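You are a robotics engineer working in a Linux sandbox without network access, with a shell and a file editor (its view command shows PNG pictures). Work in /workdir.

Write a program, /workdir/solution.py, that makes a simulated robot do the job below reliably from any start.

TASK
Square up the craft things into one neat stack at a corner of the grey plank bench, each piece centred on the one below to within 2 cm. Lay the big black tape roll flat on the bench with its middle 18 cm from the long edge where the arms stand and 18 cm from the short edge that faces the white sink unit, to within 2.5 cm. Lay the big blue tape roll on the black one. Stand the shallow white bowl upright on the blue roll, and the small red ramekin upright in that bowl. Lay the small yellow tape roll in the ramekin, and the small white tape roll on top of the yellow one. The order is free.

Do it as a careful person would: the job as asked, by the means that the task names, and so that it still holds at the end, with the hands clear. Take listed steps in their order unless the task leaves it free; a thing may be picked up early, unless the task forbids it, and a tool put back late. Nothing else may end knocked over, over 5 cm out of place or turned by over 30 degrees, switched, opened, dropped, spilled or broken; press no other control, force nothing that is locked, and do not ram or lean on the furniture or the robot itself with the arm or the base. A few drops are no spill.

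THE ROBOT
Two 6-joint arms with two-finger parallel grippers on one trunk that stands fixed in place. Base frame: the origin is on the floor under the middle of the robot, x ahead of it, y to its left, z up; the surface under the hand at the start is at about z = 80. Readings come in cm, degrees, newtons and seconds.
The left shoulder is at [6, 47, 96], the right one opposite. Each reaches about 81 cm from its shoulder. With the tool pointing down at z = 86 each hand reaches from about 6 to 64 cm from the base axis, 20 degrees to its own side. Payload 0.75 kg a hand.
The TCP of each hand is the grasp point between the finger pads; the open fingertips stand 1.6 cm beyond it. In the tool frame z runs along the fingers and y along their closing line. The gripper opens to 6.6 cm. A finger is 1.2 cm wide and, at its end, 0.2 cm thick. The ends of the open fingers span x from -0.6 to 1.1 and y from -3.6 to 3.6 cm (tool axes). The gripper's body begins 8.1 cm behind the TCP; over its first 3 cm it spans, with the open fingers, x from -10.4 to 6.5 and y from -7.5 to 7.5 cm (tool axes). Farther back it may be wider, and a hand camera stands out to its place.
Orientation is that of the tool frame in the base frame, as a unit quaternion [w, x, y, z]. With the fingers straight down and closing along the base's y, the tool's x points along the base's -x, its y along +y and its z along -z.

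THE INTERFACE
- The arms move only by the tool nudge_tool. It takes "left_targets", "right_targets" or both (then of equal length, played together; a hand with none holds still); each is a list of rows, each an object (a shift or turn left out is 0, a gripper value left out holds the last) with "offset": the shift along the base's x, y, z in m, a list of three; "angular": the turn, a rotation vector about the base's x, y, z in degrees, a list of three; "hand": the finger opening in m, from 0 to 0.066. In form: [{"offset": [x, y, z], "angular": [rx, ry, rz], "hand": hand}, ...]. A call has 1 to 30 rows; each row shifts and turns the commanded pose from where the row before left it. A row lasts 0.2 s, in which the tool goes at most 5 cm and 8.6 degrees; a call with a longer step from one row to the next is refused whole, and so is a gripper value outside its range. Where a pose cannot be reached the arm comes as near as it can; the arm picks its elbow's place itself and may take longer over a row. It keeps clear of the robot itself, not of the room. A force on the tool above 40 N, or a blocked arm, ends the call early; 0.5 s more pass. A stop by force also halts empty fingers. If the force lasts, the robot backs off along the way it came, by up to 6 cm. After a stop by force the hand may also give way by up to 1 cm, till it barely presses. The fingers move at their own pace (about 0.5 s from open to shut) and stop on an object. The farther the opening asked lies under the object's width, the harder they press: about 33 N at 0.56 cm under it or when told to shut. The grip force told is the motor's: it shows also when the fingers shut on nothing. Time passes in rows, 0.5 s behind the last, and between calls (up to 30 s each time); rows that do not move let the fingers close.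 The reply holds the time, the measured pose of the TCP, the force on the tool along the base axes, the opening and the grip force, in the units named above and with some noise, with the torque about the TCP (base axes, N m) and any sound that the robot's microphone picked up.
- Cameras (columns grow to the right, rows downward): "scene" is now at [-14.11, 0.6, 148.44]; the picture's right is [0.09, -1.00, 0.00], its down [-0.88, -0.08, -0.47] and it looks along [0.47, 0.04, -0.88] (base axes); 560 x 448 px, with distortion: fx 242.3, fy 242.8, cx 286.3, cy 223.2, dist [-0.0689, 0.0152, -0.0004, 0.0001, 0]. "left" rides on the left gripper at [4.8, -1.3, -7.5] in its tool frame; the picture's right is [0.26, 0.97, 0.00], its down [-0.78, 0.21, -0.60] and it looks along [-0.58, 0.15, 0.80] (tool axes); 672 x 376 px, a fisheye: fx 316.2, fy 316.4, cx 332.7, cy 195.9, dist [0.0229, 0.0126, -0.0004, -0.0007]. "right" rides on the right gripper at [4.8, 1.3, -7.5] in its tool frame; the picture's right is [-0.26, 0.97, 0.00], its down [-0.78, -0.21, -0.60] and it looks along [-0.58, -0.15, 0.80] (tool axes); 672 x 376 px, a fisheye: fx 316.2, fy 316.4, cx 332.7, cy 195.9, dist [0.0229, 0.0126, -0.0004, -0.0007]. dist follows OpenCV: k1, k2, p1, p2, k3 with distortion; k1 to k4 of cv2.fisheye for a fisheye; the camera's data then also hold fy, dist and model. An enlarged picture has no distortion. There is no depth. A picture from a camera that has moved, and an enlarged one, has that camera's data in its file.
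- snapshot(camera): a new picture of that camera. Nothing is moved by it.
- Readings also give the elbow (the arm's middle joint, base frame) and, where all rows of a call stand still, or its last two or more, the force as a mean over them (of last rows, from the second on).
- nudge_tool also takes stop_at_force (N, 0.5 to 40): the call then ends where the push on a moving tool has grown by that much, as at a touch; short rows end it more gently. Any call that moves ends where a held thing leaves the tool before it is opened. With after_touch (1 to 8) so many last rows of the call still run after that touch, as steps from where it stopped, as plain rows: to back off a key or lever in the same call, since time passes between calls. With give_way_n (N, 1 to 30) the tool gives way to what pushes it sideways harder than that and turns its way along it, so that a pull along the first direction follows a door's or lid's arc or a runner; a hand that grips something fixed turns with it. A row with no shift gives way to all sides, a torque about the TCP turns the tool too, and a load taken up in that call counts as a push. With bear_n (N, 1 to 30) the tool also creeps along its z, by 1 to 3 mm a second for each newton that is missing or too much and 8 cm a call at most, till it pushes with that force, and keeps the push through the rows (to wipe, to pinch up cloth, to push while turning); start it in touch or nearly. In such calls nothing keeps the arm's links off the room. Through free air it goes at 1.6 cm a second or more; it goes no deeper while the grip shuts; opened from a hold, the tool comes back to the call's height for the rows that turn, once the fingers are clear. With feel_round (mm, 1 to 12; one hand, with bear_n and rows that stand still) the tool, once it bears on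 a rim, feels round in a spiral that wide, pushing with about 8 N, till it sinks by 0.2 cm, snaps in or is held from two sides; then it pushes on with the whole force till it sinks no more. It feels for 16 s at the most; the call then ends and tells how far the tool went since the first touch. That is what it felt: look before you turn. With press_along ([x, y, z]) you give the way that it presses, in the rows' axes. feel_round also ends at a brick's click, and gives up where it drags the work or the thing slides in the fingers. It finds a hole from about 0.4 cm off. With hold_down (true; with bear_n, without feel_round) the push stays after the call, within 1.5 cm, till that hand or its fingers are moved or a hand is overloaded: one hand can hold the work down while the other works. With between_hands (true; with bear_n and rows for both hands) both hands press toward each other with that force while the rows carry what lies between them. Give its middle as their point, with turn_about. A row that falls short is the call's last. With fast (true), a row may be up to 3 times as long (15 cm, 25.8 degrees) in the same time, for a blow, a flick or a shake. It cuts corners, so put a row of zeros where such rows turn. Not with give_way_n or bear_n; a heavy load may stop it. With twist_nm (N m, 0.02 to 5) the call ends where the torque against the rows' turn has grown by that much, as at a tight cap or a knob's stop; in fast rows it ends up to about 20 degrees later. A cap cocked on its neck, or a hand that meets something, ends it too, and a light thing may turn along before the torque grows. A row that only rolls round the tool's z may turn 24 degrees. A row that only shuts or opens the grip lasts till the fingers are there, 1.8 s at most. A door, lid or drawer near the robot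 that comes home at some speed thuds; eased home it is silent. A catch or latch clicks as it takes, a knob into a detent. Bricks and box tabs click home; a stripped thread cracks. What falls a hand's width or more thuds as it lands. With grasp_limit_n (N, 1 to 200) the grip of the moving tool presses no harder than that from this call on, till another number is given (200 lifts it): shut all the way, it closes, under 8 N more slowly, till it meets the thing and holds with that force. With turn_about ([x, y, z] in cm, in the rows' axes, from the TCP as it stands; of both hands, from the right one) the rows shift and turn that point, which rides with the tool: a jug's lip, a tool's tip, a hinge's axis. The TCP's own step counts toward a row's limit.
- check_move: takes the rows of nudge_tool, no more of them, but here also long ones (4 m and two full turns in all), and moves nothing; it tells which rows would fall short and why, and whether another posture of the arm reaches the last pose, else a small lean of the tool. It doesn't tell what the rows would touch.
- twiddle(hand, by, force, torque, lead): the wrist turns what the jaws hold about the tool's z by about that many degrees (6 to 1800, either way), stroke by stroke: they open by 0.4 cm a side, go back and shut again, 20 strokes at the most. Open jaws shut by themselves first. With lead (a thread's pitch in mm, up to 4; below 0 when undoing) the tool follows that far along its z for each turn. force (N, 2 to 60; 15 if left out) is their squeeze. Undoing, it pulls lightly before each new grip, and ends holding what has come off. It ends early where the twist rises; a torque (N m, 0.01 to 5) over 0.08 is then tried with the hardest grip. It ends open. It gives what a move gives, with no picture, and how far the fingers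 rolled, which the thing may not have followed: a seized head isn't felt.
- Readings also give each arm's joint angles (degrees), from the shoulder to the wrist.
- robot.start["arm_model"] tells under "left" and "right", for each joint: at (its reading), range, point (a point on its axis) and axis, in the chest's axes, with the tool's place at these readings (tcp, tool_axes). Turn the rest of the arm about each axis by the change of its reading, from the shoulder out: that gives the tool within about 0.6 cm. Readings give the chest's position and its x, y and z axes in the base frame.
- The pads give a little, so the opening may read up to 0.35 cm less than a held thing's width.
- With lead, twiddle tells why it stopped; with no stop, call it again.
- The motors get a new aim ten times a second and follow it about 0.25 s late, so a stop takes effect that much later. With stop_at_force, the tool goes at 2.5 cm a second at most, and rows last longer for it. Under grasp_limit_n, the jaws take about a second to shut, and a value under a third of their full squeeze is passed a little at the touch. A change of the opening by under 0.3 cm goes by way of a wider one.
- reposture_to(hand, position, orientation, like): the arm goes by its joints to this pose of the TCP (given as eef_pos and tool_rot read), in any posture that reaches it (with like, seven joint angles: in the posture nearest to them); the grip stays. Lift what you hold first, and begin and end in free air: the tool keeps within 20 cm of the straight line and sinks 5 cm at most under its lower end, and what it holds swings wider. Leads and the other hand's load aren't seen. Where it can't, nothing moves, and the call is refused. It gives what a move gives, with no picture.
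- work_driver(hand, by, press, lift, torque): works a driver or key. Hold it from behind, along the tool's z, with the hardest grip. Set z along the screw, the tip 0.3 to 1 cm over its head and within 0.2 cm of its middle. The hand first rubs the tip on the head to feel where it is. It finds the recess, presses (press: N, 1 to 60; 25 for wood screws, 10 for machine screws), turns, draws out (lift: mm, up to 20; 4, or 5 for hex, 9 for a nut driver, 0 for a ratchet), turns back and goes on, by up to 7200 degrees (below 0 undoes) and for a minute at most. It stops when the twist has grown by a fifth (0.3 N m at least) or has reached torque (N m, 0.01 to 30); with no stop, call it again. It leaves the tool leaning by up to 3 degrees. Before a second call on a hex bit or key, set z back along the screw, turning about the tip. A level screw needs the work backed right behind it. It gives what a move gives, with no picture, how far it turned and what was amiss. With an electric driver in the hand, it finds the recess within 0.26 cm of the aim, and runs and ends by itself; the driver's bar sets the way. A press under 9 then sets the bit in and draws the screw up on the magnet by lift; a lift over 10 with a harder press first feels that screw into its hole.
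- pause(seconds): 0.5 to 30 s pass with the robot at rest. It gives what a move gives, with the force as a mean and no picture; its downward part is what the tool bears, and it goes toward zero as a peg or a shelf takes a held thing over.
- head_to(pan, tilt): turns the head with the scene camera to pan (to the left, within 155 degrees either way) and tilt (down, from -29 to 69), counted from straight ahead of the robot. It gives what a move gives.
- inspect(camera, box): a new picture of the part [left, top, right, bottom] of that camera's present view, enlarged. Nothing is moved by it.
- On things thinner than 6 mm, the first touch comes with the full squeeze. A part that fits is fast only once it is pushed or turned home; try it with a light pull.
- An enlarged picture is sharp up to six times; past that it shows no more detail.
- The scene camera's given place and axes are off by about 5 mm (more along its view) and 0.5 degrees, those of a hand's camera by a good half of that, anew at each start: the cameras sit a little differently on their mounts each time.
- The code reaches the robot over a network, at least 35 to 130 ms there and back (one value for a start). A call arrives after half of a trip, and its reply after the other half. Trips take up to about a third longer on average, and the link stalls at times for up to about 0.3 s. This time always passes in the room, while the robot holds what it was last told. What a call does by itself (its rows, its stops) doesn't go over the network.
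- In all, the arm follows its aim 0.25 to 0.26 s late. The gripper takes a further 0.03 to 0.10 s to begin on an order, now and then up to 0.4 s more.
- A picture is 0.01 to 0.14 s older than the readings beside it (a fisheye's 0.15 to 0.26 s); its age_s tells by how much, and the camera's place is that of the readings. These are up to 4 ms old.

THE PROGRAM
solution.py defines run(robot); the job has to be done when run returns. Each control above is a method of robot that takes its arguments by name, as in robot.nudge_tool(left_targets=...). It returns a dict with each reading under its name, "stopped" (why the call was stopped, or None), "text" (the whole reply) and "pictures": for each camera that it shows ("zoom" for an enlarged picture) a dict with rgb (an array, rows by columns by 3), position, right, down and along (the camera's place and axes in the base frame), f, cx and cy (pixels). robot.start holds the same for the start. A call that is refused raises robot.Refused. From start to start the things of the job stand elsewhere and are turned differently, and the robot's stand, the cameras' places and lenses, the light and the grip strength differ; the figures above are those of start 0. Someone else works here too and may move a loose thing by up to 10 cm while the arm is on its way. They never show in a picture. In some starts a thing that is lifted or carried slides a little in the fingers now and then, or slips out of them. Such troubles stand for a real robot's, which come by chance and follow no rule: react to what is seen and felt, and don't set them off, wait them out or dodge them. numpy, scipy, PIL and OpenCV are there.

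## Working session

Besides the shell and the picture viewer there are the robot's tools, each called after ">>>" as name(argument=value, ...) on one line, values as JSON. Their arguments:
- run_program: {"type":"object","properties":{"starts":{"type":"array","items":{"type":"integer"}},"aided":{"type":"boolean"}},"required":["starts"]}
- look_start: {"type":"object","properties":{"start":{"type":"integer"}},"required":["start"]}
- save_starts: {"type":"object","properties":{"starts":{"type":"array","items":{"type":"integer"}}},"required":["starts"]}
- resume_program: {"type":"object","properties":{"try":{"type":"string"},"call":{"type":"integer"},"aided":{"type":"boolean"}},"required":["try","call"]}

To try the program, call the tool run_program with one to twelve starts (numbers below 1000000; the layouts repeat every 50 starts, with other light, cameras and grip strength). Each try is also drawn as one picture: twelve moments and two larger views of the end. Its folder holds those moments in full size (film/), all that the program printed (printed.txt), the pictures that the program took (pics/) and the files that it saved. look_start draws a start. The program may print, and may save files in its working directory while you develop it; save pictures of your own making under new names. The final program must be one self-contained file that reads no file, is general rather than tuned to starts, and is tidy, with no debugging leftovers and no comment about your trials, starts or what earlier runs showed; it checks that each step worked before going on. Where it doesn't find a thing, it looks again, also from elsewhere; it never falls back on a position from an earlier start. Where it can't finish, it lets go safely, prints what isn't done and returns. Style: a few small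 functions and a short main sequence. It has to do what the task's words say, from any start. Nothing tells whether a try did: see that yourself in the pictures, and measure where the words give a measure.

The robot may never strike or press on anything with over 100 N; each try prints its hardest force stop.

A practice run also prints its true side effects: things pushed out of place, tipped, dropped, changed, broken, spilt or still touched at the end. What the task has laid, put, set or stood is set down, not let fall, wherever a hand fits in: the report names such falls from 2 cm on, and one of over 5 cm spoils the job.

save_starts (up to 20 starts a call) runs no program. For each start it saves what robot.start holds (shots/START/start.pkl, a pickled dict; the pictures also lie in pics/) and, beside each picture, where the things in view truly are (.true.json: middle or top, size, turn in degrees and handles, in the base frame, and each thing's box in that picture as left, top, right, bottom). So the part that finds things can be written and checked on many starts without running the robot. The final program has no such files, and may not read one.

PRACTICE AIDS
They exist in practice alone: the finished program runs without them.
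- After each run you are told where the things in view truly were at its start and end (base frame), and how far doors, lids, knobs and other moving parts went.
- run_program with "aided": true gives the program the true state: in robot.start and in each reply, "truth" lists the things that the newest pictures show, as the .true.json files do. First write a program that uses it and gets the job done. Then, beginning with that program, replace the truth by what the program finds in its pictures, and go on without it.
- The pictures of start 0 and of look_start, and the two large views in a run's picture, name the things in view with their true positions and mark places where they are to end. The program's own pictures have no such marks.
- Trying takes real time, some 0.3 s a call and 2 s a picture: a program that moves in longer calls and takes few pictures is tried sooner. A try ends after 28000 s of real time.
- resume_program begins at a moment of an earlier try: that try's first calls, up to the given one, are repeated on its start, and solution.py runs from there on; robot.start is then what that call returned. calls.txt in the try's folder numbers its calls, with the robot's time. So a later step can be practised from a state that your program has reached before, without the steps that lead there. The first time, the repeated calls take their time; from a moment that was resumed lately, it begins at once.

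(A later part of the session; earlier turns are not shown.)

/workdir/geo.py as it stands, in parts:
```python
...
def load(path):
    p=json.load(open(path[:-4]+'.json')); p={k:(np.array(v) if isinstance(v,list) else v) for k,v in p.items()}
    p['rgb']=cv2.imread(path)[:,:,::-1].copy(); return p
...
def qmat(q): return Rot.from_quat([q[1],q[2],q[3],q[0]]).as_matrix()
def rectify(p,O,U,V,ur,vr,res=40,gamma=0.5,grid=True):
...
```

View /workdir/m.png

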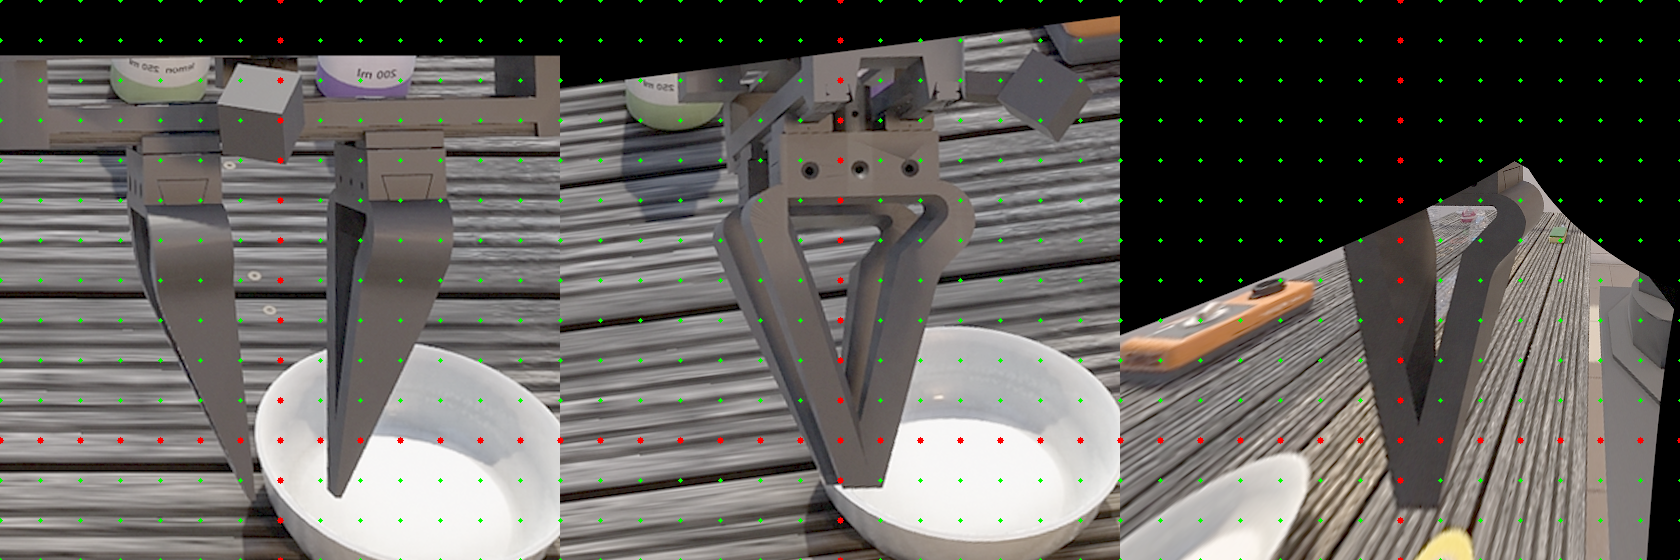

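```bash
cd /workdir && python3 -c "
from geo import *
import pickle
from PIL import Image
rows=[]
for side in ('left','right'):
  out=[]
  for sg in (1,-1):
    acc=[]
    for s in range(50):
        d=pickle.load(open(f'shots/{s}/start.pkl','rb'))
        R=qmat(d[side+'_tool_rot']); T=np.array(d[side+'_eef_pos']); p=d['pictures'][side]
        acc.append(rectify(p,T+R[:,1]*3.3*sg,R[:,0],R[:,2],(-4,4),(-7,3),res=50).astype(float))
    out.append(np.median(acc,0).astype(np.uint8)); out.append(acc[3].astype(np.uint8))
  rows.append(np.hstack(out))
Image.fromarray(np.vstack(rows)).save('m.png')
d='runs/005_start0/pics/'
out=[]
for f,c in zip(range(6,12),[(33.2,4.2,84.8),(54.5,-22.4,82.5),(53.2,24.1,84.3),(58.7,-5.5,84.6),(32.9,25.5,81.9),(33.1,-24.1,81.9)]):
    out.append(rectify(load(d+'%03d_zoom.png'%f),np.array(c),np.array([0,-1,0]),np.array([-1,0,0]),(-8,8),(-8,8),res=35,gamma=.8))
Image.fromarray(np.vstack([np.hstack(out[:3]),np.hstack(out[3:])])).save('m2.png')
"
```

```text
(no output)
```

View /workdir/m.png

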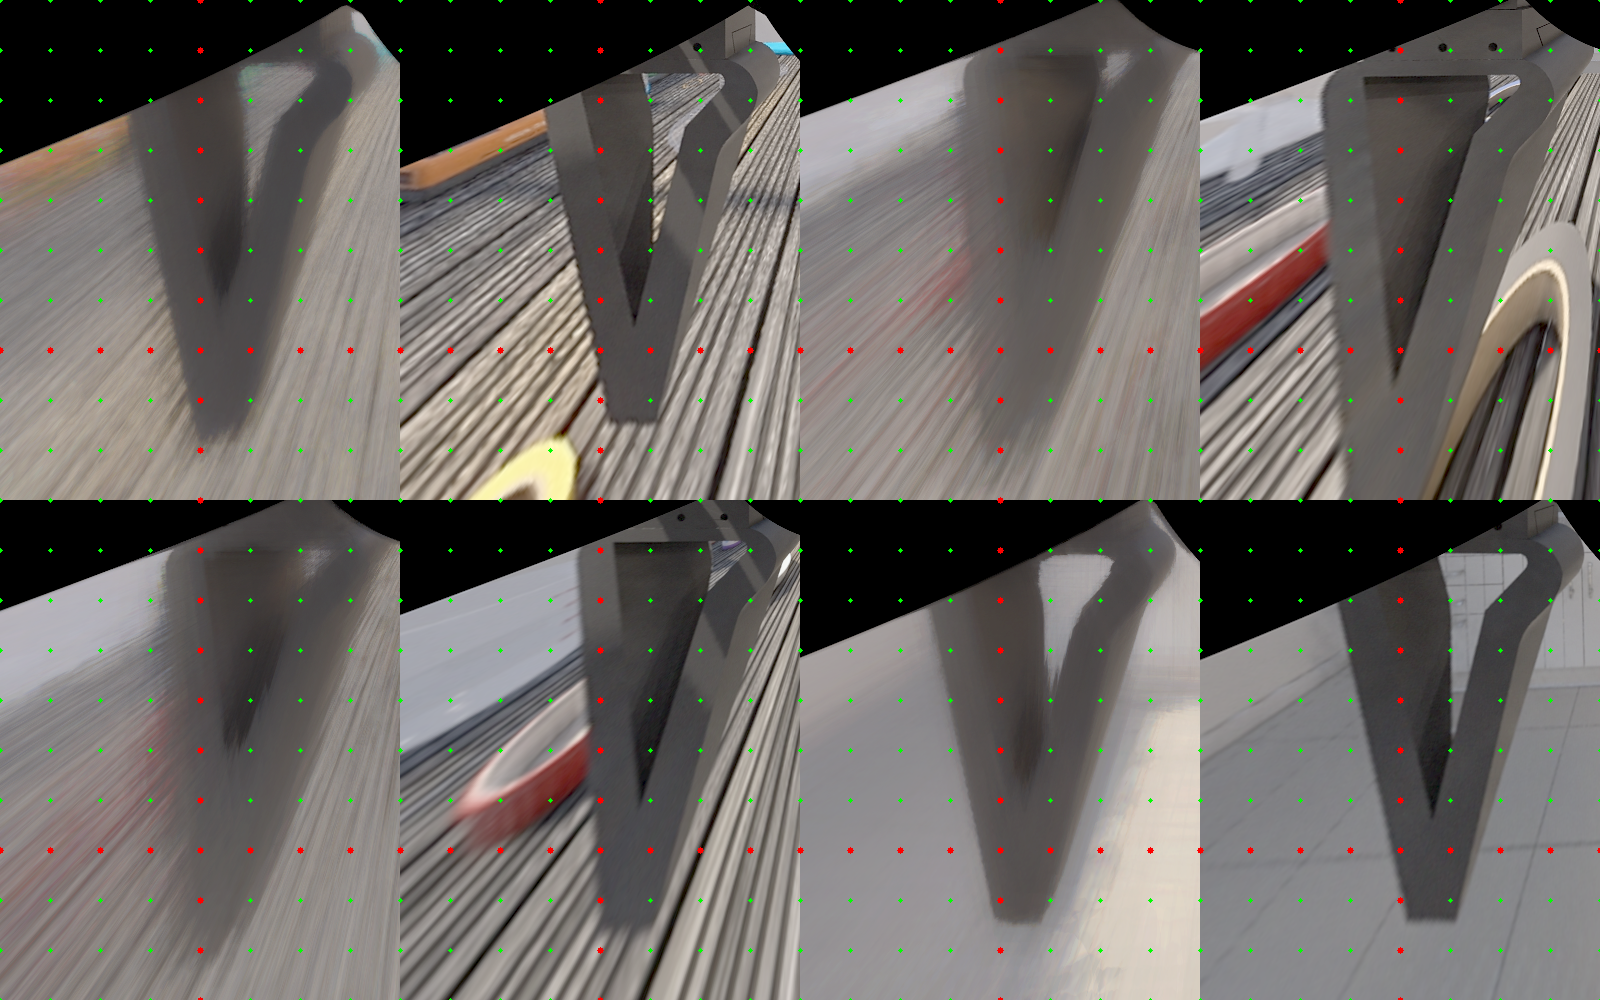

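View /workdir/m2.png

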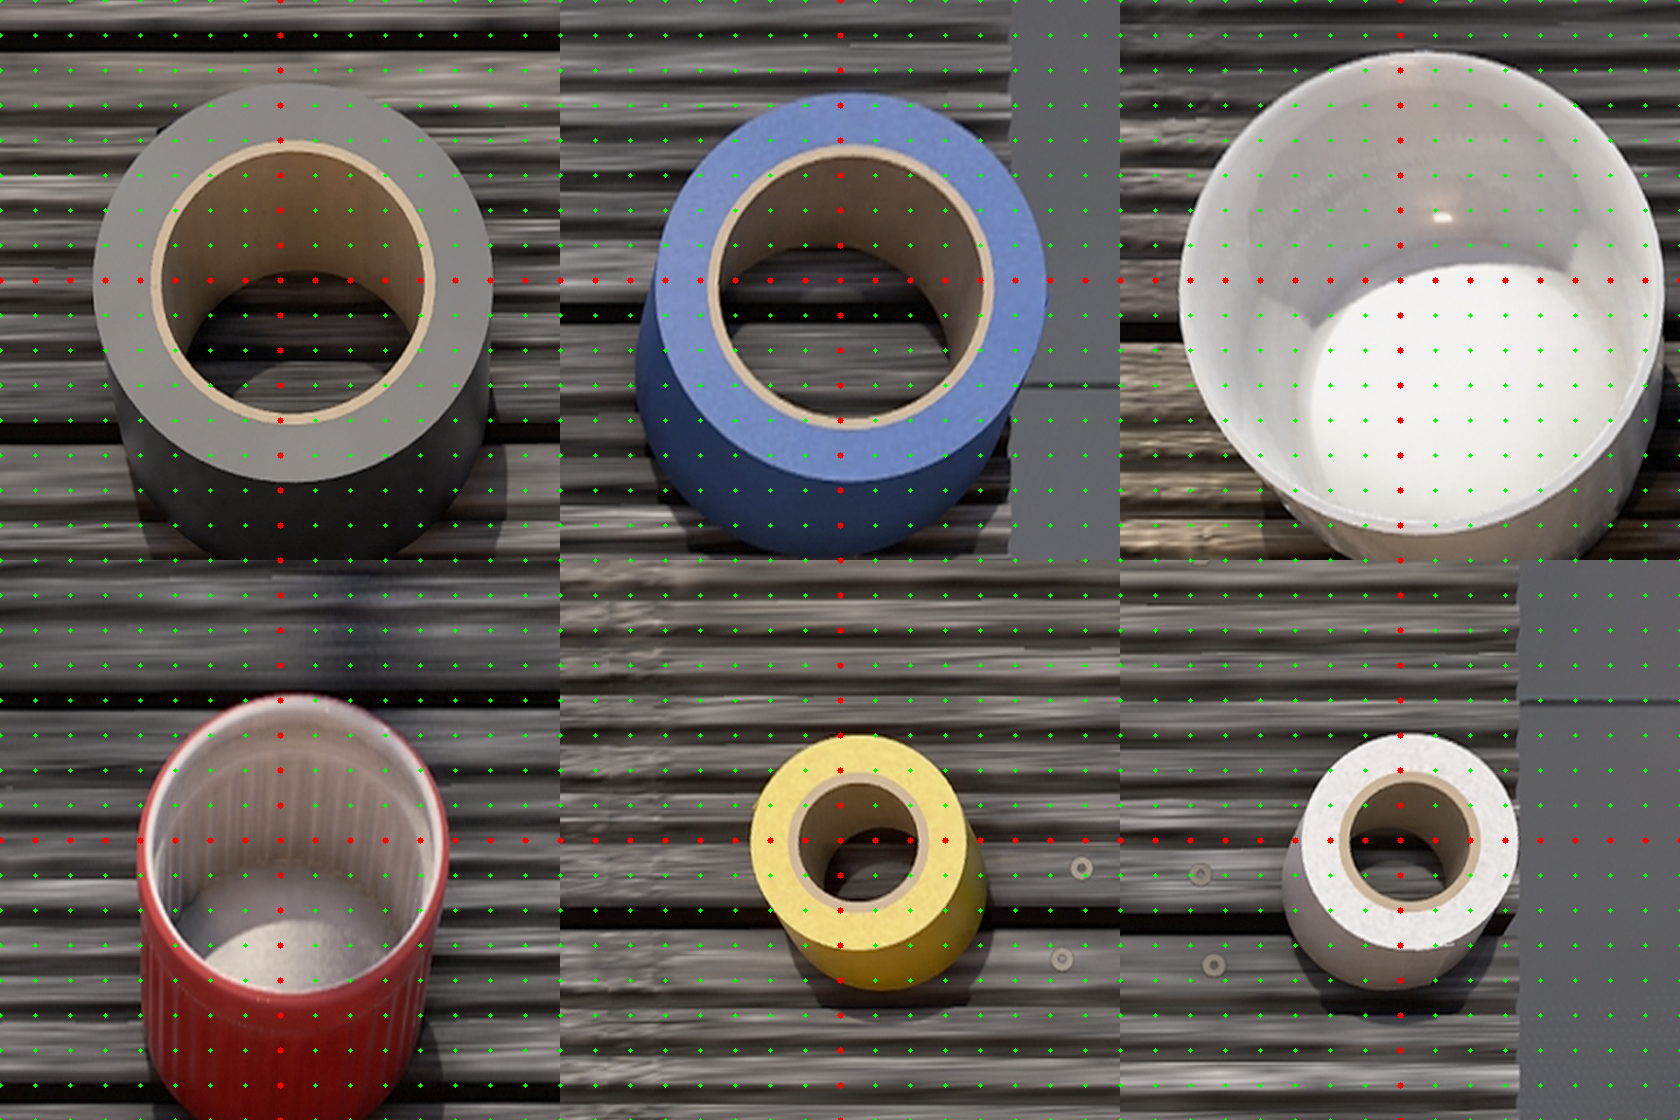

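```bash
cd /workdir && cat > solution.py <<'EOF'
import numpy as np, pickle
from scipy.spatial.transform import Rotation as Rot

LOG=[]
def qmat(q): return Rot.from_quat([q[1],q[2],q[3],q[0]])
DOWN=Rot.from_matrix(np.diag([-1.,1,-1]))
class Arm:
    def __init__(s,robot,side):
        s.robot,s.side=robot,side; s.r=robot.start
        s.p=np.array(s.r[side+'_eef_pos']); s.R=qmat(s.r[side+'_tool_rot'])
    def go(s,p,R,tag,hand=None,still=2,step=3.0,pic=False):
        d=np.array(p,float)-s.p; rv=np.degrees((R*s.R.inv()).as_rotvec())
        n=int(max(1,np.ceil(np.linalg.norm(d)/step),np.ceil(np.linalg.norm(rv)/8)))
        rows=[{'offset':list(d/n/100),'angular':list(rv/n)} for _ in range(n)]+[{'offset':[0,0,0]}]*still
        if hand is not None: rows[0]['hand']=hand
        s.r=r=s.robot.nudge_tool(**{s.side+'_targets':rows})
        s.p,s.R=np.array(p,float),R
        e=np.degrees((qmat(r[s.side+'_tool_rot'])*R.inv()).as_rotvec())
        print(tag,s.side,r['stopped'],'dp',np.round(np.array(r[s.side+'_eef_pos'])-s.p,2),'dr',e.round(1),r[s.side+'_joint angles'],r[s.side+'_force'])
        rec={'tag':tag,'side':s.side,'cmd':(s.p,R.as_matrix()),'r':{k:v for k,v in r.items() if k!='pictures'}}
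        if pic:
            z=s.robot.snapshot(camera=s.side); rec['pic']=z['pictures'][s.side]; rec['truth']=z['truth']
        LOG.append(rec)

def pose(yaw,tilt=0,roll=0): return Rot.from_euler('z',yaw,degrees=True)*Rot.from_euler('y',-tilt,degrees=True)*Rot.from_euler('x',roll,degrees=True)*DOWN
def run(robot):
    L,R=Arm(robot,'left'),Arm(robot,'right')
    T={t['name']:t['centre'] for t in robot.start['truth'] if 'centre' in t}
    print(T)
    R.go([25,-45,112],DOWN,'park')
    b=np.array(T['duct tape']); 
    p=np.array([b[0]-2,b[1]+8,104]); yaw=np.degrees(np.arctan2(p[1]-47,p[0]-6))
    L.go(p,pose(yaw),'a',pic=True)
    for t in (3,6,9,12,15,12,9,6,3,0,-3,-6,0): L.go(p,pose(yaw,t),'tilt%d'%t,pic=t in(15,-6,0))
    for t in (3,6,9,12,9,6,3,0,-3,-6,-9,0): L.go(p,pose(yaw,0,t),'roll%d'%t,pic=t in(12,-9,0))
    for t in (45,90,0,-45): L.go(p,pose(yaw+t),'yaw%d'%t,pic=True)
    for q,t in (([0,0,-9],0),([8,-6,-9],15),([10,-10,-9],30),([-2,8,-9],0),([14,10,-6],0)):
        L.go(p+q,pose(yaw,t),'pos',pic=True)
    L.go([25,45,112],DOWN,'park')
    p=np.array([b[0]+2,b[1]-16,104]); yaw=np.degrees(np.arctan2(p[1]+47,p[0]-6))
    R.go(p,pose(yaw),'a',pic=True)
    for t in (-45,-90,0): R.go(p,pose(yaw+t),'yaw%d'%t,pic=True)
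    for q,t in (([0,0,-9],0),([10,8,-9],15),([16,10,-9],30),([-2,-8,-9],0),([14,-6,-6],0)):
        R.go(p+q,pose(yaw,t),'pos',pic=True)
    pickle.dump(LOG,open('log.pkl','wb'))
EOF
```

```text
(no output)
```

>>> run_program(starts=[0,3,6], aided=true)

```text
start 0: the program ran to its end; ended at 86 s after 73 calls; force stops 0; side effects: none; picture: runs/007_start0/film.png
truly, at the start (base frame, cm): duct tape middle [33.2, 4.2, 82.4], turned 131.0 degrees; bench top top [62.5, 52.0, 80.0], turned -90.0 degrees; masking tape middle [54.5, -22.4, 81.2], turned -2.0 degrees; shallow bowl middle [53.2, 24.1, 82.2], turned -1.0 degrees; ramekin middle [58.7, -5.5, 82.3], turned -38.0 degrees; dish top [53.2, 24.1, 80.5], turned -1.0 degrees; insulating tape middle [32.9, 25.5, 80.9], turned 161.0 degrees; ramekin top [58.7, -5.5, 80.8], turned -38.0 degrees; insulating tape middle [33.1, -24.1, 80.9], turned -68.0 degrees
truly, at the end (base frame, cm): duct tape middle [33.2, 4.2, 82.4], turned 131.0 degrees; bench top top [62.5, 52.0, 80.0], turned -90.0 degrees; masking tape middle [54.5, -22.4, 81.2], turned -2.0 degrees; shallow bowl middle [53.2, 24.1, 82.2], turned -1.0 degrees; ramekin middle [58.7, -5.5, 82.3], turned -38.0 degrees; dish top [53.2, 24.1, 80.5], turned -1.0 degrees; insulating tape middle [32.9, 25.5, 80.9], turned 161.0 degrees; ramekin top [58.7, -5.5, 80.8], turned -38.0 degrees; insulating tape middle [33.1, -24.1, 80.9], turned -68.0 degrees; measuring jug middle [87.0, -2.0, 87.2], turned -120.0 degrees; whole plastic bottle middle [55.7, 59.9, 83.1], turned 180.0 degrees
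.8, 91.5, -3.0] [-2.0, 1.4, -6.7]
roll-9 left None dp [ 0.02 -0.04 -0.27] dr [0.4 1.3 0.1] [49.6, 15.0, 0.0, 75.1, 9.7, 91.8, -4.2] [-1.3, 0.4, -3.7]
roll0 left None dp [ 0.12  0.07 -0.49] dr [ 0.4  2.  -0.2] [53.3, 15.0, 0.0, 74.9, 1.4, 91.7, -1.0] [3.7, -3.9, -0.5]
yaw45 left None dp [ 0.14 -0.12 -0.58] dr [0.5 0.8 0. ] [53.9, 14.9, 0.0, 75.3, 0.3, 90.8, 44.7] [12.8, -15.8, 6.5]
yaw90 left None dp [ 0.09  0.01 -0.53] dr [ 1.4  0.1 -0.1] [54.3, 14.8, 0.0, 75.3, -0.7, 91.1, 90.1] [5.7, -6.6, 0.6]
yaw0 left None dp [-0.03 -0.06 -0.34] dr [0.3 1.4 0.2] [53.7, 14.7, 0.0, 75.0, 0.9, 91.4, -0.1] [5.4, -7.1, 2.1]
yaw-45 left None dp [-0.07  0.09  0.1 ] dr [0.4 2.  0.1] [53.5, 14.7, 0.0, 74.2, 1.3, 92.7, -45.5] [-7.1, 8.8, -6.8]
pos left None dp [-0.03  0.06  0.98] dr [-1.1  0.6 -0.2] [53.6, 15.2, 0.0, 89.1, 1.1, 75.1, -1.0] [2.3, -2.4, 7.0]
pos left None dp [-0.36  0.29  0.21] dr [-0.1  1.2 -0.3] [50.2, 24.6, 0.0, 77.3, 2.2, 63.9, -4.8] [-11.9, 12.1, -1.0]
pos left None dp [0.12 0.09 0.67] dr [-0.7  0.6 -0.5] [50.8, 24.8, 0.0, 80.3, 3.8, 44.9, -5.6] [2.4, -3.1, 6.5]
pos left None dp [-0.08 -0.02 -0.06] dr [-0.1  1.5 -0.1] [48.5, 3.3, 0.0, 107.6, 1.3, 70.0, -6.2] [9.7, -11.7, -0.8]
pos left None dp [-0.24  0.15  0.4 ] dr [-0.7  1.1 -0.2] [31.8, 21.4, 0.0, 75.1, 1.1, 84.1, -22.5] [-15.7, 8.9, -5.5]
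park left None dp [ 0.36 -0.06  0.78] dr [-0.9 -0.1 -0.3] [5.1, -29.5, 0.0, 104.6, 0.9, 104.7, 5.0] [10.0, -2.5, 7.1]
a right None dp [-0.1  -0.26  0.08] dr [ 0.1  0.9 -0.3] [49.8, 19.7, 0.0, 66.9, 0.8, 94.0, -0.2] [-13.8, -16.5, -10.1]
yaw-45 right None dp [ 0.06 -0.05 -0.01] dr [0.2 0.1 0.1] [50.1, 19.8, 0.0, 66.8, 0.3, 93.4, 44.7] [-7.5, -9.8, -5.2]
yaw-90 right None dp [ 0.01 -0.04 -0.03] dr [-0.4 -0.5  0.1] [50.5, 19.9, 0.0, 66.8, -0.5, 93.4, 90.0] [-5.3, -6.6, -3.5]
yaw0 right None dp [-0.11 -0.08  0.02] dr [ 0.2  0.9 -0.5] [50.0, 19.9, 0.0, 66.7, 0.8, 93.9, 0.2] [-12.0, -13.4, -8.1]
pos right None dp [-0.02 -0.06  0.61] dr [ 0.6  0.5 -0.3] [50.0, 21.0, 0.0, 81.1, 0.8, 77.9, -0.4] [3.5, 2.7, 7.5]
pos right None dp [-0.33 -0.18 -0.23] dr [0.1 1.1 0.1] [47.4, 37.8, 0.0, 55.9, 1.7, 72.0, -3.3] [-18.8, -20.7, -6.1]
pos right None dp [-0.46 -0.25 -0.43] dr [-0.3  1.7  0.5] [43.8, 40.6, 0.0, 54.9, 5.3, 56.2, -8.6] [-18.2, -16.7, -1.7]
pos right None dp [ 0.05  0.   -0.56] dr [-0.3  1.6 -0.1] [44.5, 9.4, 0.0, 100.6, 1.0, 71.4, -6.1] [11.7, 10.5, -1.0]
pos right None dp [-0.37 -0.04 -0.07] dr [ 0.3  1.3 -0.3] [33.9, 35.2, 0.0, 53.2, 0.9, 92.6, -16.3] [-22.8, -14.3, -7.6]

start 3: the program ran to its end; ended at 80 s after 73 calls; force stops 0; side effects: none; picture: runs/007_start3/film.png
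truly, at the start (base frame, cm): duct tape middle [32.4, -2.3, 82.4], turned -9.0 degrees; bench top top [62.5, 47.0, 80.0], turned -90.0 degrees; masking tape middle [58.3, -23.3, 81.2], turned 161.0 degrees; shallow bowl middle [57.3, 9.1, 82.2], turned -16.0 degrees; ramekin middle [63.5, -7.9, 82.3], turned -76.0 degrees; dish top [57.3, 9.1, 80.5], turned -16.0 degrees; insulating tape middle [42.9, 15.6, 80.9], turned 112.0 degrees; insulating tape middle [28.3, -29.9, 80.9], turned -177.0 degrees
truly, at the end (base frame, cm): duct tape middle [32.4, -2.3, 82.4], turned -9.0 degrees; bench top top [62.5, 47.0, 80.0], turned -90.0 degrees; masking tape middle [58.3, -23.3, 81.2], turned 161.0 degrees; shallow bowl middle [57.3, 9.1, 82.2], turned -16.0 degrees; ramekin middle [63.5, -7.9, 82.3], turned -76.0 degrees; dish top [57.3, 9.1, 80.5], turned -16.0 degrees; insulating tape middle [42.9, 15.6, 80.9], turned 112.0 degrees; insulating tape middle [28.3, -29.9, 80.9], turned -177.0 degrees; whole plastic bottle middle [55.7, 54.9, 83.1], turned 180.0 degrees; measuring jug middle [87.0, -7.0, 87.2], turned -120.0 degrees
.3, 7.0, 97.5, -1.9] [9.1, -14.7, 3.2]
roll-9 left None dp [ 0.12 -0.2  -0.77] dr [0.7 1.7 0.1] [55.3, 27.2, 0.0, 57.3, 10.0, 97.7, -2.7] [3.3, -5.7, -2.5]
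roll0 left None dp [ 0.18 -0.07 -1.06] dr [ 1.1  2.1 -0.1] [58.8, 27.1, 0.0, 57.4, 1.3, 97.6, -0.6] [3.3, -4.7, -3.0]
yaw45 left None dp [ 0.25 -0.13 -1.11] dr [0.7 1.  0.2] [59.0, 26.5, 0.0, 58.4, 0.5, 96.2, 44.7] [6.5, -10.2, 1.4]
yaw90 left None dp [ 0.23 -0.06 -1.07] dr [ 1.2  0.2 -0.2] [59.4, 26.4, 0.0, 58.4, -0.3, 96.3, 89.7] [4.9, -8.1, -2.5]
yaw0 left None dp [ 0.   -0.05 -0.56] dr [0.8 1.8 0.2] [59.0, 26.4, 0.0, 57.6, 1.2, 97.6, -0.1] [-8.1, 12.1, -9.4]
yaw-45 left None dp [-0.09  0.08  0.25] dr [0.6 1.9 0.2] [58.9, 26.4, 0.0, 55.9, 1.3, 99.3, -45.1] [-12.9, 20.2, -10.3]
pos left None dp [0.   0.05 0.3 ] dr [-0.1  1.4  0.1] [58.9, 26.2, 0.0, 73.6, 1.3, 80.9, -0.8] [5.1, -7.9, 4.7]
pos left None dp [-0.35  0.35  0.  ] dr [ 0.1  1.7 -0.2] [54.8, 35.3, 0.0, 59.8, 2.6, 71.1, -5.2] [-12.4, 17.6, -3.3]
pos left None dp [ 0.03  0.25 -0.12] dr [-0.   1.3 -0.6] [54.9, 35.3, 0.0, 63.9, 4.4, 51.7, -6.7] [6.1, -9.4, 5.7]
pos left None dp [ 0.24 -0.08 -0.51] dr [0.2 1.9 0.1] [55.2, 12.5, 0.0, 96.0, 1.4, 72.7, -4.6] [10.5, -13.9, -0.5]
pos left None dp [-0.25  0.05  0.5 ] dr [-0.6  1.4  0.2] [38.7, 28.6, 0.0, 63.3, 1.4, 88.8, -20.6] [-19.2, 14.8, -8.6]
park left None dp [0.31 0.06 0.79] dr [-1.   0.1 -0.1] [4.7, -29.4, 0.0, 104.6, 1.1, 105.0, 4.9] [7.8, -2.1, 1.8]
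a right None dp [-0.43 -0.28  0.31] dr [ 0.3  0.7 -0.1] [45.0, 7.9, 0.0, 83.3, 0.8, 89.2, -0.2] [-10.0, -11.0, -5.2]
yaw-45 right None dp [-0.15 -0.15  0.23] dr [0.1 0.  0.3] [45.3, 8.2, 0.0, 83.1, 0.1, 88.7, 44.6] [-6.8, -8.3, -5.2]
yaw-90 right None dp [-0.13 -0.16  0.16] dr [-0.5 -0.3  0.2] [45.5, 8.3, 0.0, 83.0, -0.5, 88.8, 90.0] [-11.4, -12.3, -7.9]
yaw0 right None dp [-0.11 -0.08  0.21] dr [ 0.4  0.4 -0.2] [45.0, 8.4, 0.0, 82.8, 0.7, 88.8, -0.1] [-8.1, -9.0, -5.8]
pos right None dp [-0.13 -0.15  0.8 ] dr [ 0.6  0.3 -0.3] [45.0, 10.6, 0.0, 96.2, 0.7, 73.0, -0.4] [3.0, 2.9, 6.5]
pos right None dp [-0.41 -0.34  0.01] dr [0.2 0.9 0.3] [43.2, 25.5, 0.0, 76.4, 1.5, 63.7, -2.8] [-14.9, -12.1, -2.3]
pos right None dp [-0.45 -0.3  -0.22] dr [-0.2  1.   0.3] [40.0, 28.6, 0.0, 75.5, 4.4, 47.0, -7.6] [-14.1, -10.7, -1.3]
pos right None dp [ 0.11  0.16 -0.37] dr [ 0.2  1.1 -0. ] [37.7, 0.5, 0.0, 111.7, 0.8, 68.5, -7.9] [12.2, 10.5, 0.1]
pos right None dp [-0.33 -0.01  0.15] dr [ 0.8  0.6 -0. ] [28.0, 24.8, 0.0, 70.3, 0.9, 85.2, -17.5] [-19.5, -9.9, -6.8]

start 6: the program ran to its end; ended at 77 s after 73 calls; force stops 0; side effects: none; picture: runs/007_start6/film.png
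truly, at the start (base frame, cm): duct tape middle [29.1, -20.8, 82.4], turned -162.0 degrees; bench top top [62.5, 37.0, 80.0], turned -90.0 degrees; masking tape middle [61.3, -36.8, 81.2], turned 171.0 degrees; shallow bowl middle [49.4, 5.9, 82.2], turned -175.0 degrees; ramekin middle [69.5, -18.2, 82.3], turned -141.0 degrees; dish top [49.4, 5.9, 80.5], turned -175.0 degrees; insulating tape middle [28.5, 0.5, 80.9], turned -78.0 degrees; ramekin top [69.5, -18.2, 80.8], turned -141.0 degrees; insulating tape middle [30.1, -39.2, 80.9], turned 23.0 degrees
truly, at the end (base frame, cm): duct tape middle [29.1, -20.8, 82.4], turned -162.0 degrees; bench top top [62.5, 37.0, 80.0], turned -90.0 degrees; masking tape middle [61.3, -36.8, 81.2], turned 171.0 degrees; shallow bowl middle [49.4, 5.9, 82.2], turned -175.0 degrees; ramekin middle [69.5, -18.2, 82.3], turned -141.0 degrees; dish top [49.4, 5.9, 80.5], turned -175.0 degrees; insulating tape middle [28.5, 0.5, 80.9], turned -78.0 degrees; ramekin top [69.5, -18.2, 80.8], turned -141.0 degrees; insulating tape middle [30.1, -39.2, 80.9], turned 23.0 degrees; bottle cap middle [50.0, 64.0, 80.7], turned -90.0 degrees; bottle base middle [50.5, 75.0, 81.2], turned -80.0 degrees; whole plastic bottle middle [55.7, 44.9, 83.1], turned 180.0 degrees; bottomless bottle middle [62.5, 65.0, 88.0], turned -60.0 degrees
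12.0]
roll-9 left None dp [ 1.63 11.89  0.56] dr [ 5.1  4.8 68.4] [61.0, 37.1, 0.0, 37.7, 9.9, 101.8, 61.7] [-12.5, 22.9, -10.5]
roll0 left None dp [ 1.89 11.71 -0.43] dr [-4.   1.2 68.6] [64.2, 36.9, 0.0, 39.4, 0.6, 99.8, 62.3] [9.8, -18.1, 8.8]
yaw45 left None dp [ 1.75 11.98  0.55] dr [-4.4 -3.4 68.1] [65.9, 37.2, 0.0, 37.1, -3.8, 102.2, 107.5] [-11.7, 27.7, -13.5]
yaw90 left None dp [ 1.72 11.89  0.46] dr [-0.6 -6.1 68.2] [66.7, 45.2, 0.0, 22.4, -6.3, 112.8, 152.0] [5.2, -9.1, 6.9]
yaw0 left None dp [ 1.74 11.59 -1.32] dr [-3.3  1.  68.6] [64.4, 37.2, 0.0, 40.6, 0.6, 98.9, 62.5] [12.4, -27.1, 8.2]
yaw-45 left None dp [ 1.63 11.89  0.51] dr [-2.3  5.5 68.6] [62.8, 38.4, 0.0, 35.0, 5.0, 103.8, 17.2] [-15.0, 27.7, -13.1]
pos left None dp [ 1.67 12.02 -1.23] dr [-3.2  1.1 68.5] [64.3, 34.9, 0.0, 61.7, 0.7, 80.2, 62.0] [10.5, -23.0, 3.1]
pos left None dp [ 1.37 12.23  0.26] dr [-10.5  18.   65.5] [59.1, 43.9, 0.0, 44.9, 4.2, 72.1, 56.4] [-15.4, 24.8, -4.8]
pos left None dp [ 1.56 11.89  0.59] dr [-16.5  33.4  57.7] [58.5, 44.4, 0.0, 48.1, 8.7, 53.3, 53.3] [2.6, -2.5, 6.3]
pos left None dp [ 1.79 11.9  -0.62] dr [-3.8  1.5 68.7] [61.9, 18.1, 0.0, 88.1, 1.0, 70.1, 59.8] [9.2, -16.7, -1.6]
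pos left None dp [ 1.43 12.01  0.5 ] dr [-5.1  1.7 68.8] [45.1, 32.2, 0.0, 57.5, 2.4, 86.0, 43.2] [-18.6, 17.3, -6.7]
park left None dp [ 1.84 12.01  0.63] dr [-3.5 -4.  68.4] [-28.1, -25.5, 0.0, 102.2, 2.9, 99.1, 40.8] [-4.0, -2.4, -10.6]
a right None dp [0.   0.   0.62] dr [ 0.6 -0.9 -0.2] [21.9, -17.3, 0.0, 110.8, 0.2, 85.4, 0.0] [0.6, -0.2, 6.2]
yaw-45 right None dp [0.01 0.   0.35] dr [-0.3 -0.8  0.3] [22.5, -16.9, 0.0, 110.9, -0.5, 85.5, 45.0] [2.3, -0.3, 5.6]
yaw-90 right None dp [-0.09 -0.06  0.24] dr [-1.1 -0.2  0.3] [22.8, -16.6, 0.0, 110.9, -1.0, 85.9, 90.3] [-6.4, -4.4, -4.3]
yaw0 right None dp [0.05 0.04 0.2 ] dr [ 0.2 -0.2  0.1] [22.0, -16.6, 0.0, 110.9, 0.1, 85.4, -0.3] [2.5, 1.3, 3.3]
pos right None dp [-0.03  0.02  0.79] dr [ 0.4 -0.9  0.1] [22.0, -13.5, 0.0, 124.7, 0.2, 67.9, -0.3] [1.5, -0.3, 7.8]
pos right None dp [-0.33 -0.3   0.03] dr [-0.2  0.1  0.2] [28.0, 0.8, 0.0, 111.9, -1.9, 52.7, 6.6] [-10.7, -6.9, -1.4]
pos right None dp [-0.56 -0.13 -0.07] dr [-0.2  0.3  0.7] [27.3, 4.7, 0.0, 111.2, -4.0, 34.7, 7.2] [-11.5, -5.3, 0.4]
pos right None dp [0.05 0.19 0.08] dr [ 0.7  0.1 -0.1] [5.3, -19.7, 0.0, 131.6, 0.7, 68.3, -17.1] [8.7, 2.6, -1.1]
pos right None dp [-0.22 -0.04  0.05] dr [0.7 0.  0.1] [5.8, 7.6, 0.0, 95.8, 0.7, 76.5, -16.6] [-15.0, -1.9, -4.6]
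```

```bash
cd /workdir; ls runs runs/*start3; cat runs/*start3/printed.txt
```

```text
runs:
002_start1
005_start0
006_start0
007_start0
007_start3
007_start6

runs/007_start3:
calls.txt
film
film.png
log.pkl
pics
printed.txt
solution.py
{'duct tape': [32.4, -2.3, 82.4], 'masking tape': [58.3, -23.3, 81.2], 'shallow bowl': [57.3, 9.1, 82.2], 'ramekin': [63.5, -7.9, 82.3], 'insulating tape': [28.3, -29.9, 80.9]}
park right None dp [0.5  0.12 0.39] dr [0.3 0.  0. ] [5.9, -29.3, 0.0, 105.2, 0.3, 104.1, 5.9] [10.2, 2.4, 8.0]
a left None dp [-0.06  0.12  0.3 ] dr [-0.1  1.2  0.2] [58.9, 25.4, 0.0, 57.4, 1.2, 97.7, -0.2] [-11.9, 19.0, -10.2]
tilt3 left None dp [ 0.14 -0.12 -1.02] dr [1.4 2.  0.3] [58.9, 24.8, 0.0, 61.0, 1.0, 93.5, -0.2] [15.1, -23.0, 8.4]
tilt6 left None dp [ 0.13 -0.22 -1.  ] dr [ 1.2  2.1 -0.1] [58.9, 22.4, 0.0, 64.8, 1.2, 89.0, -0.6] [12.9, -22.3, 8.1]
tilt9 left None dp [ 0.14 -0.17 -1.02] dr [ 1.1  2.  -0.1] [58.9, 19.9, 0.0, 69.0, 1.1, 84.2, -0.6] [12.6, -21.0, 7.7]
tilt12 left None dp [ 0.07 -0.2  -0.89] dr [ 1.1  2.1 -0.2] [58.9, 17.5, 0.0, 72.5, 1.4, 80.0, -0.7] [11.5, -20.6, 6.9]
tilt15 left None dp [ 0.15 -0.11 -0.93] dr [ 1.2  1.9 -0.1] [58.9, 15.4, 0.0, 76.2, 1.1, 75.6, -0.7] [11.8, -18.7, 6.5]
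tilt12 left None dp [-0.15  0.23  0.17] dr [-0.3  1.3 -0.1] [58.9, 15.4, 0.0, 73.9, 1.4, 79.2, -0.7] [-10.3, 15.2, -9.7]
tilt9 left None dp [-0.12  0.26  0.34] dr [-0.5  1.  -0.2] [58.9, 17.3, 0.0, 70.4, 1.2, 83.4, -0.7] [-11.8, 17.4, -9.1]
tilt6 left None dp [-0.15  0.26  0.31] dr [-0.4  1.2 -0.2] [58.9, 19.8, 0.0, 66.5, 1.3, 88.1, -0.6] [-12.0, 19.6, -10.7]
tilt3 left None dp [-0.12  0.22  0.25] dr [-0.3  1.1 -0.1] [58.9, 22.3, 0.0, 62.6, 1.2, 92.5, -0.6] [-12.0, 20.1, -11.3]
tilt0 left None dp [-0.05  0.18  0.33] dr [-0.5  1.  -0.2] [58.9, 24.9, 0.0, 58.3, 1.1, 97.0, -0.6] [-12.6, 20.6, -10.8]
tilt-3 left None dp [-0.06  0.21  0.3 ] dr [-0.4  1.1  0.2] [58.9, 27.7, 0.0, 53.8, 1.1, 101.8, -0.2] [-14.4, 22.8, -10.8]
tilt-6 left None dp [-0.06  0.13  0.36] dr [-0.4  1.1  0.2] [58.9, 30.9, 0.0, 48.4, 1.2, 106.9, -0.2] [-14.1, 24.2, -12.5]
tilt0 left None dp [ 0.22 -0.22 -1.04] dr [1.3 2.1 0.2] [58.9, 27.7, 0.0, 56.4, 1.1, 98.2, -0.2] [15.3, -24.6, 8.6]
roll3 left None dp [ 0.22 -0.18 -1.03] dr [1.2 2.  0.2] [60.1, 27.4, 0.0, 56.7, -1.9, 97.9, 0.6] [11.8, -18.4, 5.6]
roll6 left None dp [ 0.23 -0.18 -1.03] dr [ 1.   2.1 -0. ] [61.2, 27.4, 0.0, 56.9, -4.7, 97.8, 1.1] [3.7, -4.7, -3.4]
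roll9 left None dp [ 0.26 -0.11 -1.06] dr [1.  1.9 0.1] [62.4, 27.3, 0.0, 57.4, -7.8, 97.5, 2.0] [7.1, -11.2, 0.4]
roll12 left None dp [ 0.18 -0.21 -0.87] dr [ 0.6  1.9 -0. ] [63.7, 27.3, 0.0, 57.4, -10.6, 97.6, 2.8] [6.5, -12.1, 1.4]
roll9 left None dp [-0.02 -0.26 -1.02] dr [ 1.1  1.9 -0.1] [62.9, 27.2, 0.0, 57.4, -7.9, 97.6, 2.2] [5.7, -13.5, 1.9]
roll6 left None dp [-0.01 -0.22 -1.11] dr [ 1.2  1.8 -0.2] [61.6, 27.2, 0.0, 57.4, -5.0, 97.6, 1.3] [5.3, -11.8, 0.3]
roll3 left None dp [ 0.03 -0.17 -1.15] dr [ 1.3  1.9 -0. ] [60.3, 27.2, 0.0, 57.3, -2.0, 97.6, 0.6] [10.5, -17.8, 4.6]
roll0 left None dp [ 0.02 -0.25 -1.15] dr [1.1 1.9 0.1] [59.1, 27.2, 0.0, 57.4, 1.0, 97.4, -0.2] [11.3, -20.9, 6.6]
roll-3 left None dp [ 0.04 -0.24 -1.08] dr [ 0.9  2.  -0. ] [57.7, 27.2, 0.0, 57.3, 4.3, 97.4, -1.2] [5.7, -10.6, 0.4]
roll-6 left None dp [ 0.07 -0.25 -0.97] dr [ 0.9  1.7 -0. ] [56.6, 27.2, 0.0, 57.3, 7.0, 97.5, -1.9] [9.1, -14.7, 3.2]
roll-9 left None dp [ 0.12 -0.2  -0.77] dr [0.7 1.7 0.1] [55.3, 27.2, 0.0, 57.3, 10.0, 97.7, -2.7] [3.3, -5.7, -2.5]
roll0 left None dp [ 0.18 -0.07 -1.06] dr [ 1.1  2.1 -0.1] [58.8, 27.1, 0.0, 57.4, 1.3, 97.6, -0.6] [3.3, -4.7, -3.0]
yaw45 left None dp [ 0.25 -0.13 -1.11] dr [0.7 1.  0.2] [59.0, 26.5, 0.0, 58.4, 0.5, 96.2, 44.7] [6.5, -10.2, 1.4]
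yaw90 left None dp [ 0.23 -0.06 -1.07] dr [ 1.2  0.2 -0.2] [59.4, 26.4, 0.0, 58.4, -0.3, 96.3, 89.7] [4.9, -8.1, -2.5]
yaw0 left None dp [ 0.   -0.05 -0.56] dr [0.8 1.8 0.2] [59.0, 26.4, 0.0, 57.6, 1.2, 97.6, -0.1] [-8.1, 12.1, -9.4]
yaw-45 left None dp [-0.09  0.08  0.25] dr [0.6 1.9 0.2] [58.9, 26.4, 0.0, 55.9, 1.3, 99.3, -45.1] [-12.9, 20.2, -10.3]
pos left None dp [0.   0.05 0.3 ] dr [-0.1  1.4  0.1] [58.9, 26.2, 0.0, 73.6, 1.3, 80.9, -0.8] [5.1, -7.9, 4.7]
pos left None dp [-0.35  0.35  0.  ] dr [ 0.1  1.7 -0.2] [54.8, 35.3, 0.0, 59.8, 2.6, 71.1, -5.2] [-12.4, 17.6, -3.3]
pos left None dp [ 0.03  0.25 -0.12] dr [-0.   1.3 -0.6] [54.9, 35.3, 0.0, 63.9, 4.4, 51.7, -6.7] [6.1, -9.4, 5.7]
pos left None dp [ 0.24 -0.08 -0.51] dr [0.2 1.9 0.1] [55.2, 12.5, 0.0, 96.0, 1.4, 72.7, -4.6] [10.5, -13.9, -0.5]
pos left None dp [-0.25  0.05  0.5 ] dr [-0.6  1.4  0.2] [38.7, 28.6, 0.0, 63.3, 1.4, 88.8, -20.6] [-19.2, 14.8, -8.6]
park left None dp [0.31 0.06 0.79] dr [-1.   0.1 -0.1] [4.7, -29.4, 0.0, 104.6, 1.1, 105.0, 4.9] [7.8, -2.1, 1.8]
a right None dp [-0.43 -0.28  0.31] dr [ 0.3  0.7 -0.1] [45.0, 7.9, 0.0, 83.3, 0.8, 89.2, -0.2] [-10.0, -11.0, -5.2]
yaw-45 right None dp [-0.15 -0.15  0.23] dr [0.1 0.  0.3] [45.3, 8.2, 0.0, 83.1, 0.1, 88.7, 44.6] [-6.8, -8.3, -5.2]
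yaw-90 right None dp [-0.13 -0.16  0.16] dr [-0.5 -0.3  0.2] [45.5, 8.3, 0.0, 83.0, -0.5, 88.8, 90.0] [-11.4, -12.3, -7.9]
yaw0 right None dp [-0.11 -0.08  0.21] dr [ 0.4  0.4 -0.2] [45.0, 8.4, 0.0, 82.8, 0.7, 88.8, -0.1] [-8.1, -9.0, -5.8]
pos right None dp [-0.13 -0.15  0.8 ] dr [ 0.6  0.3 -0.3] [45.0, 10.6, 0.0, 96.2, 0.7, 73.0, -0.4] [3.0, 2.9, 6.5]
pos right None dp [-0.41 -0.34  0.01] dr [0.2 0.9 0.3] [43.2, 25.5, 0.0, 76.4, 1.5, 63.7, -2.8] [-14.9, -12.1, -2.3]
pos right None dp [-0.45 -0.3  -0.22] dr [-0.2  1.   0.3] [40.0, 28.6, 0.0, 75.5, 4.4, 47.0, -7.6] [-14.1, -10.7, -1.3]
pos right None dp [ 0.11  0.16 -0.37] dr [ 0.2  1.1 -0. ] [37.7, 0.5, 0.0, 111.7, 0.8, 68.5, -7.9] [12.2, 10.5, 0.1]
pos right None dp [-0.33 -0.01  0.15] dr [ 0.8  0.6 -0. ] [28.0, 24.8, 0.0, 70.3, 0.9, 85.2, -17.5] [-19.5, -9.9, -6.8]
```

```bash
cd /workdir && python3 -c "
import pickle,numpy as np
from PIL import Image
L=pickle.load(open('runs/007_start3/log.pkl','rb'))
ims=[r['pic']['rgb'] for r in L if 'pic' in r]
print(len(ims))
W=np.vstack([np.hstack(ims[i:i+4]) for i in range(0,24,4)])
Image.fromarray(W).resize((W.shape[1]*2//3,W.shape[0]*2//3)).save('m.png')
"
```

```text
27
```

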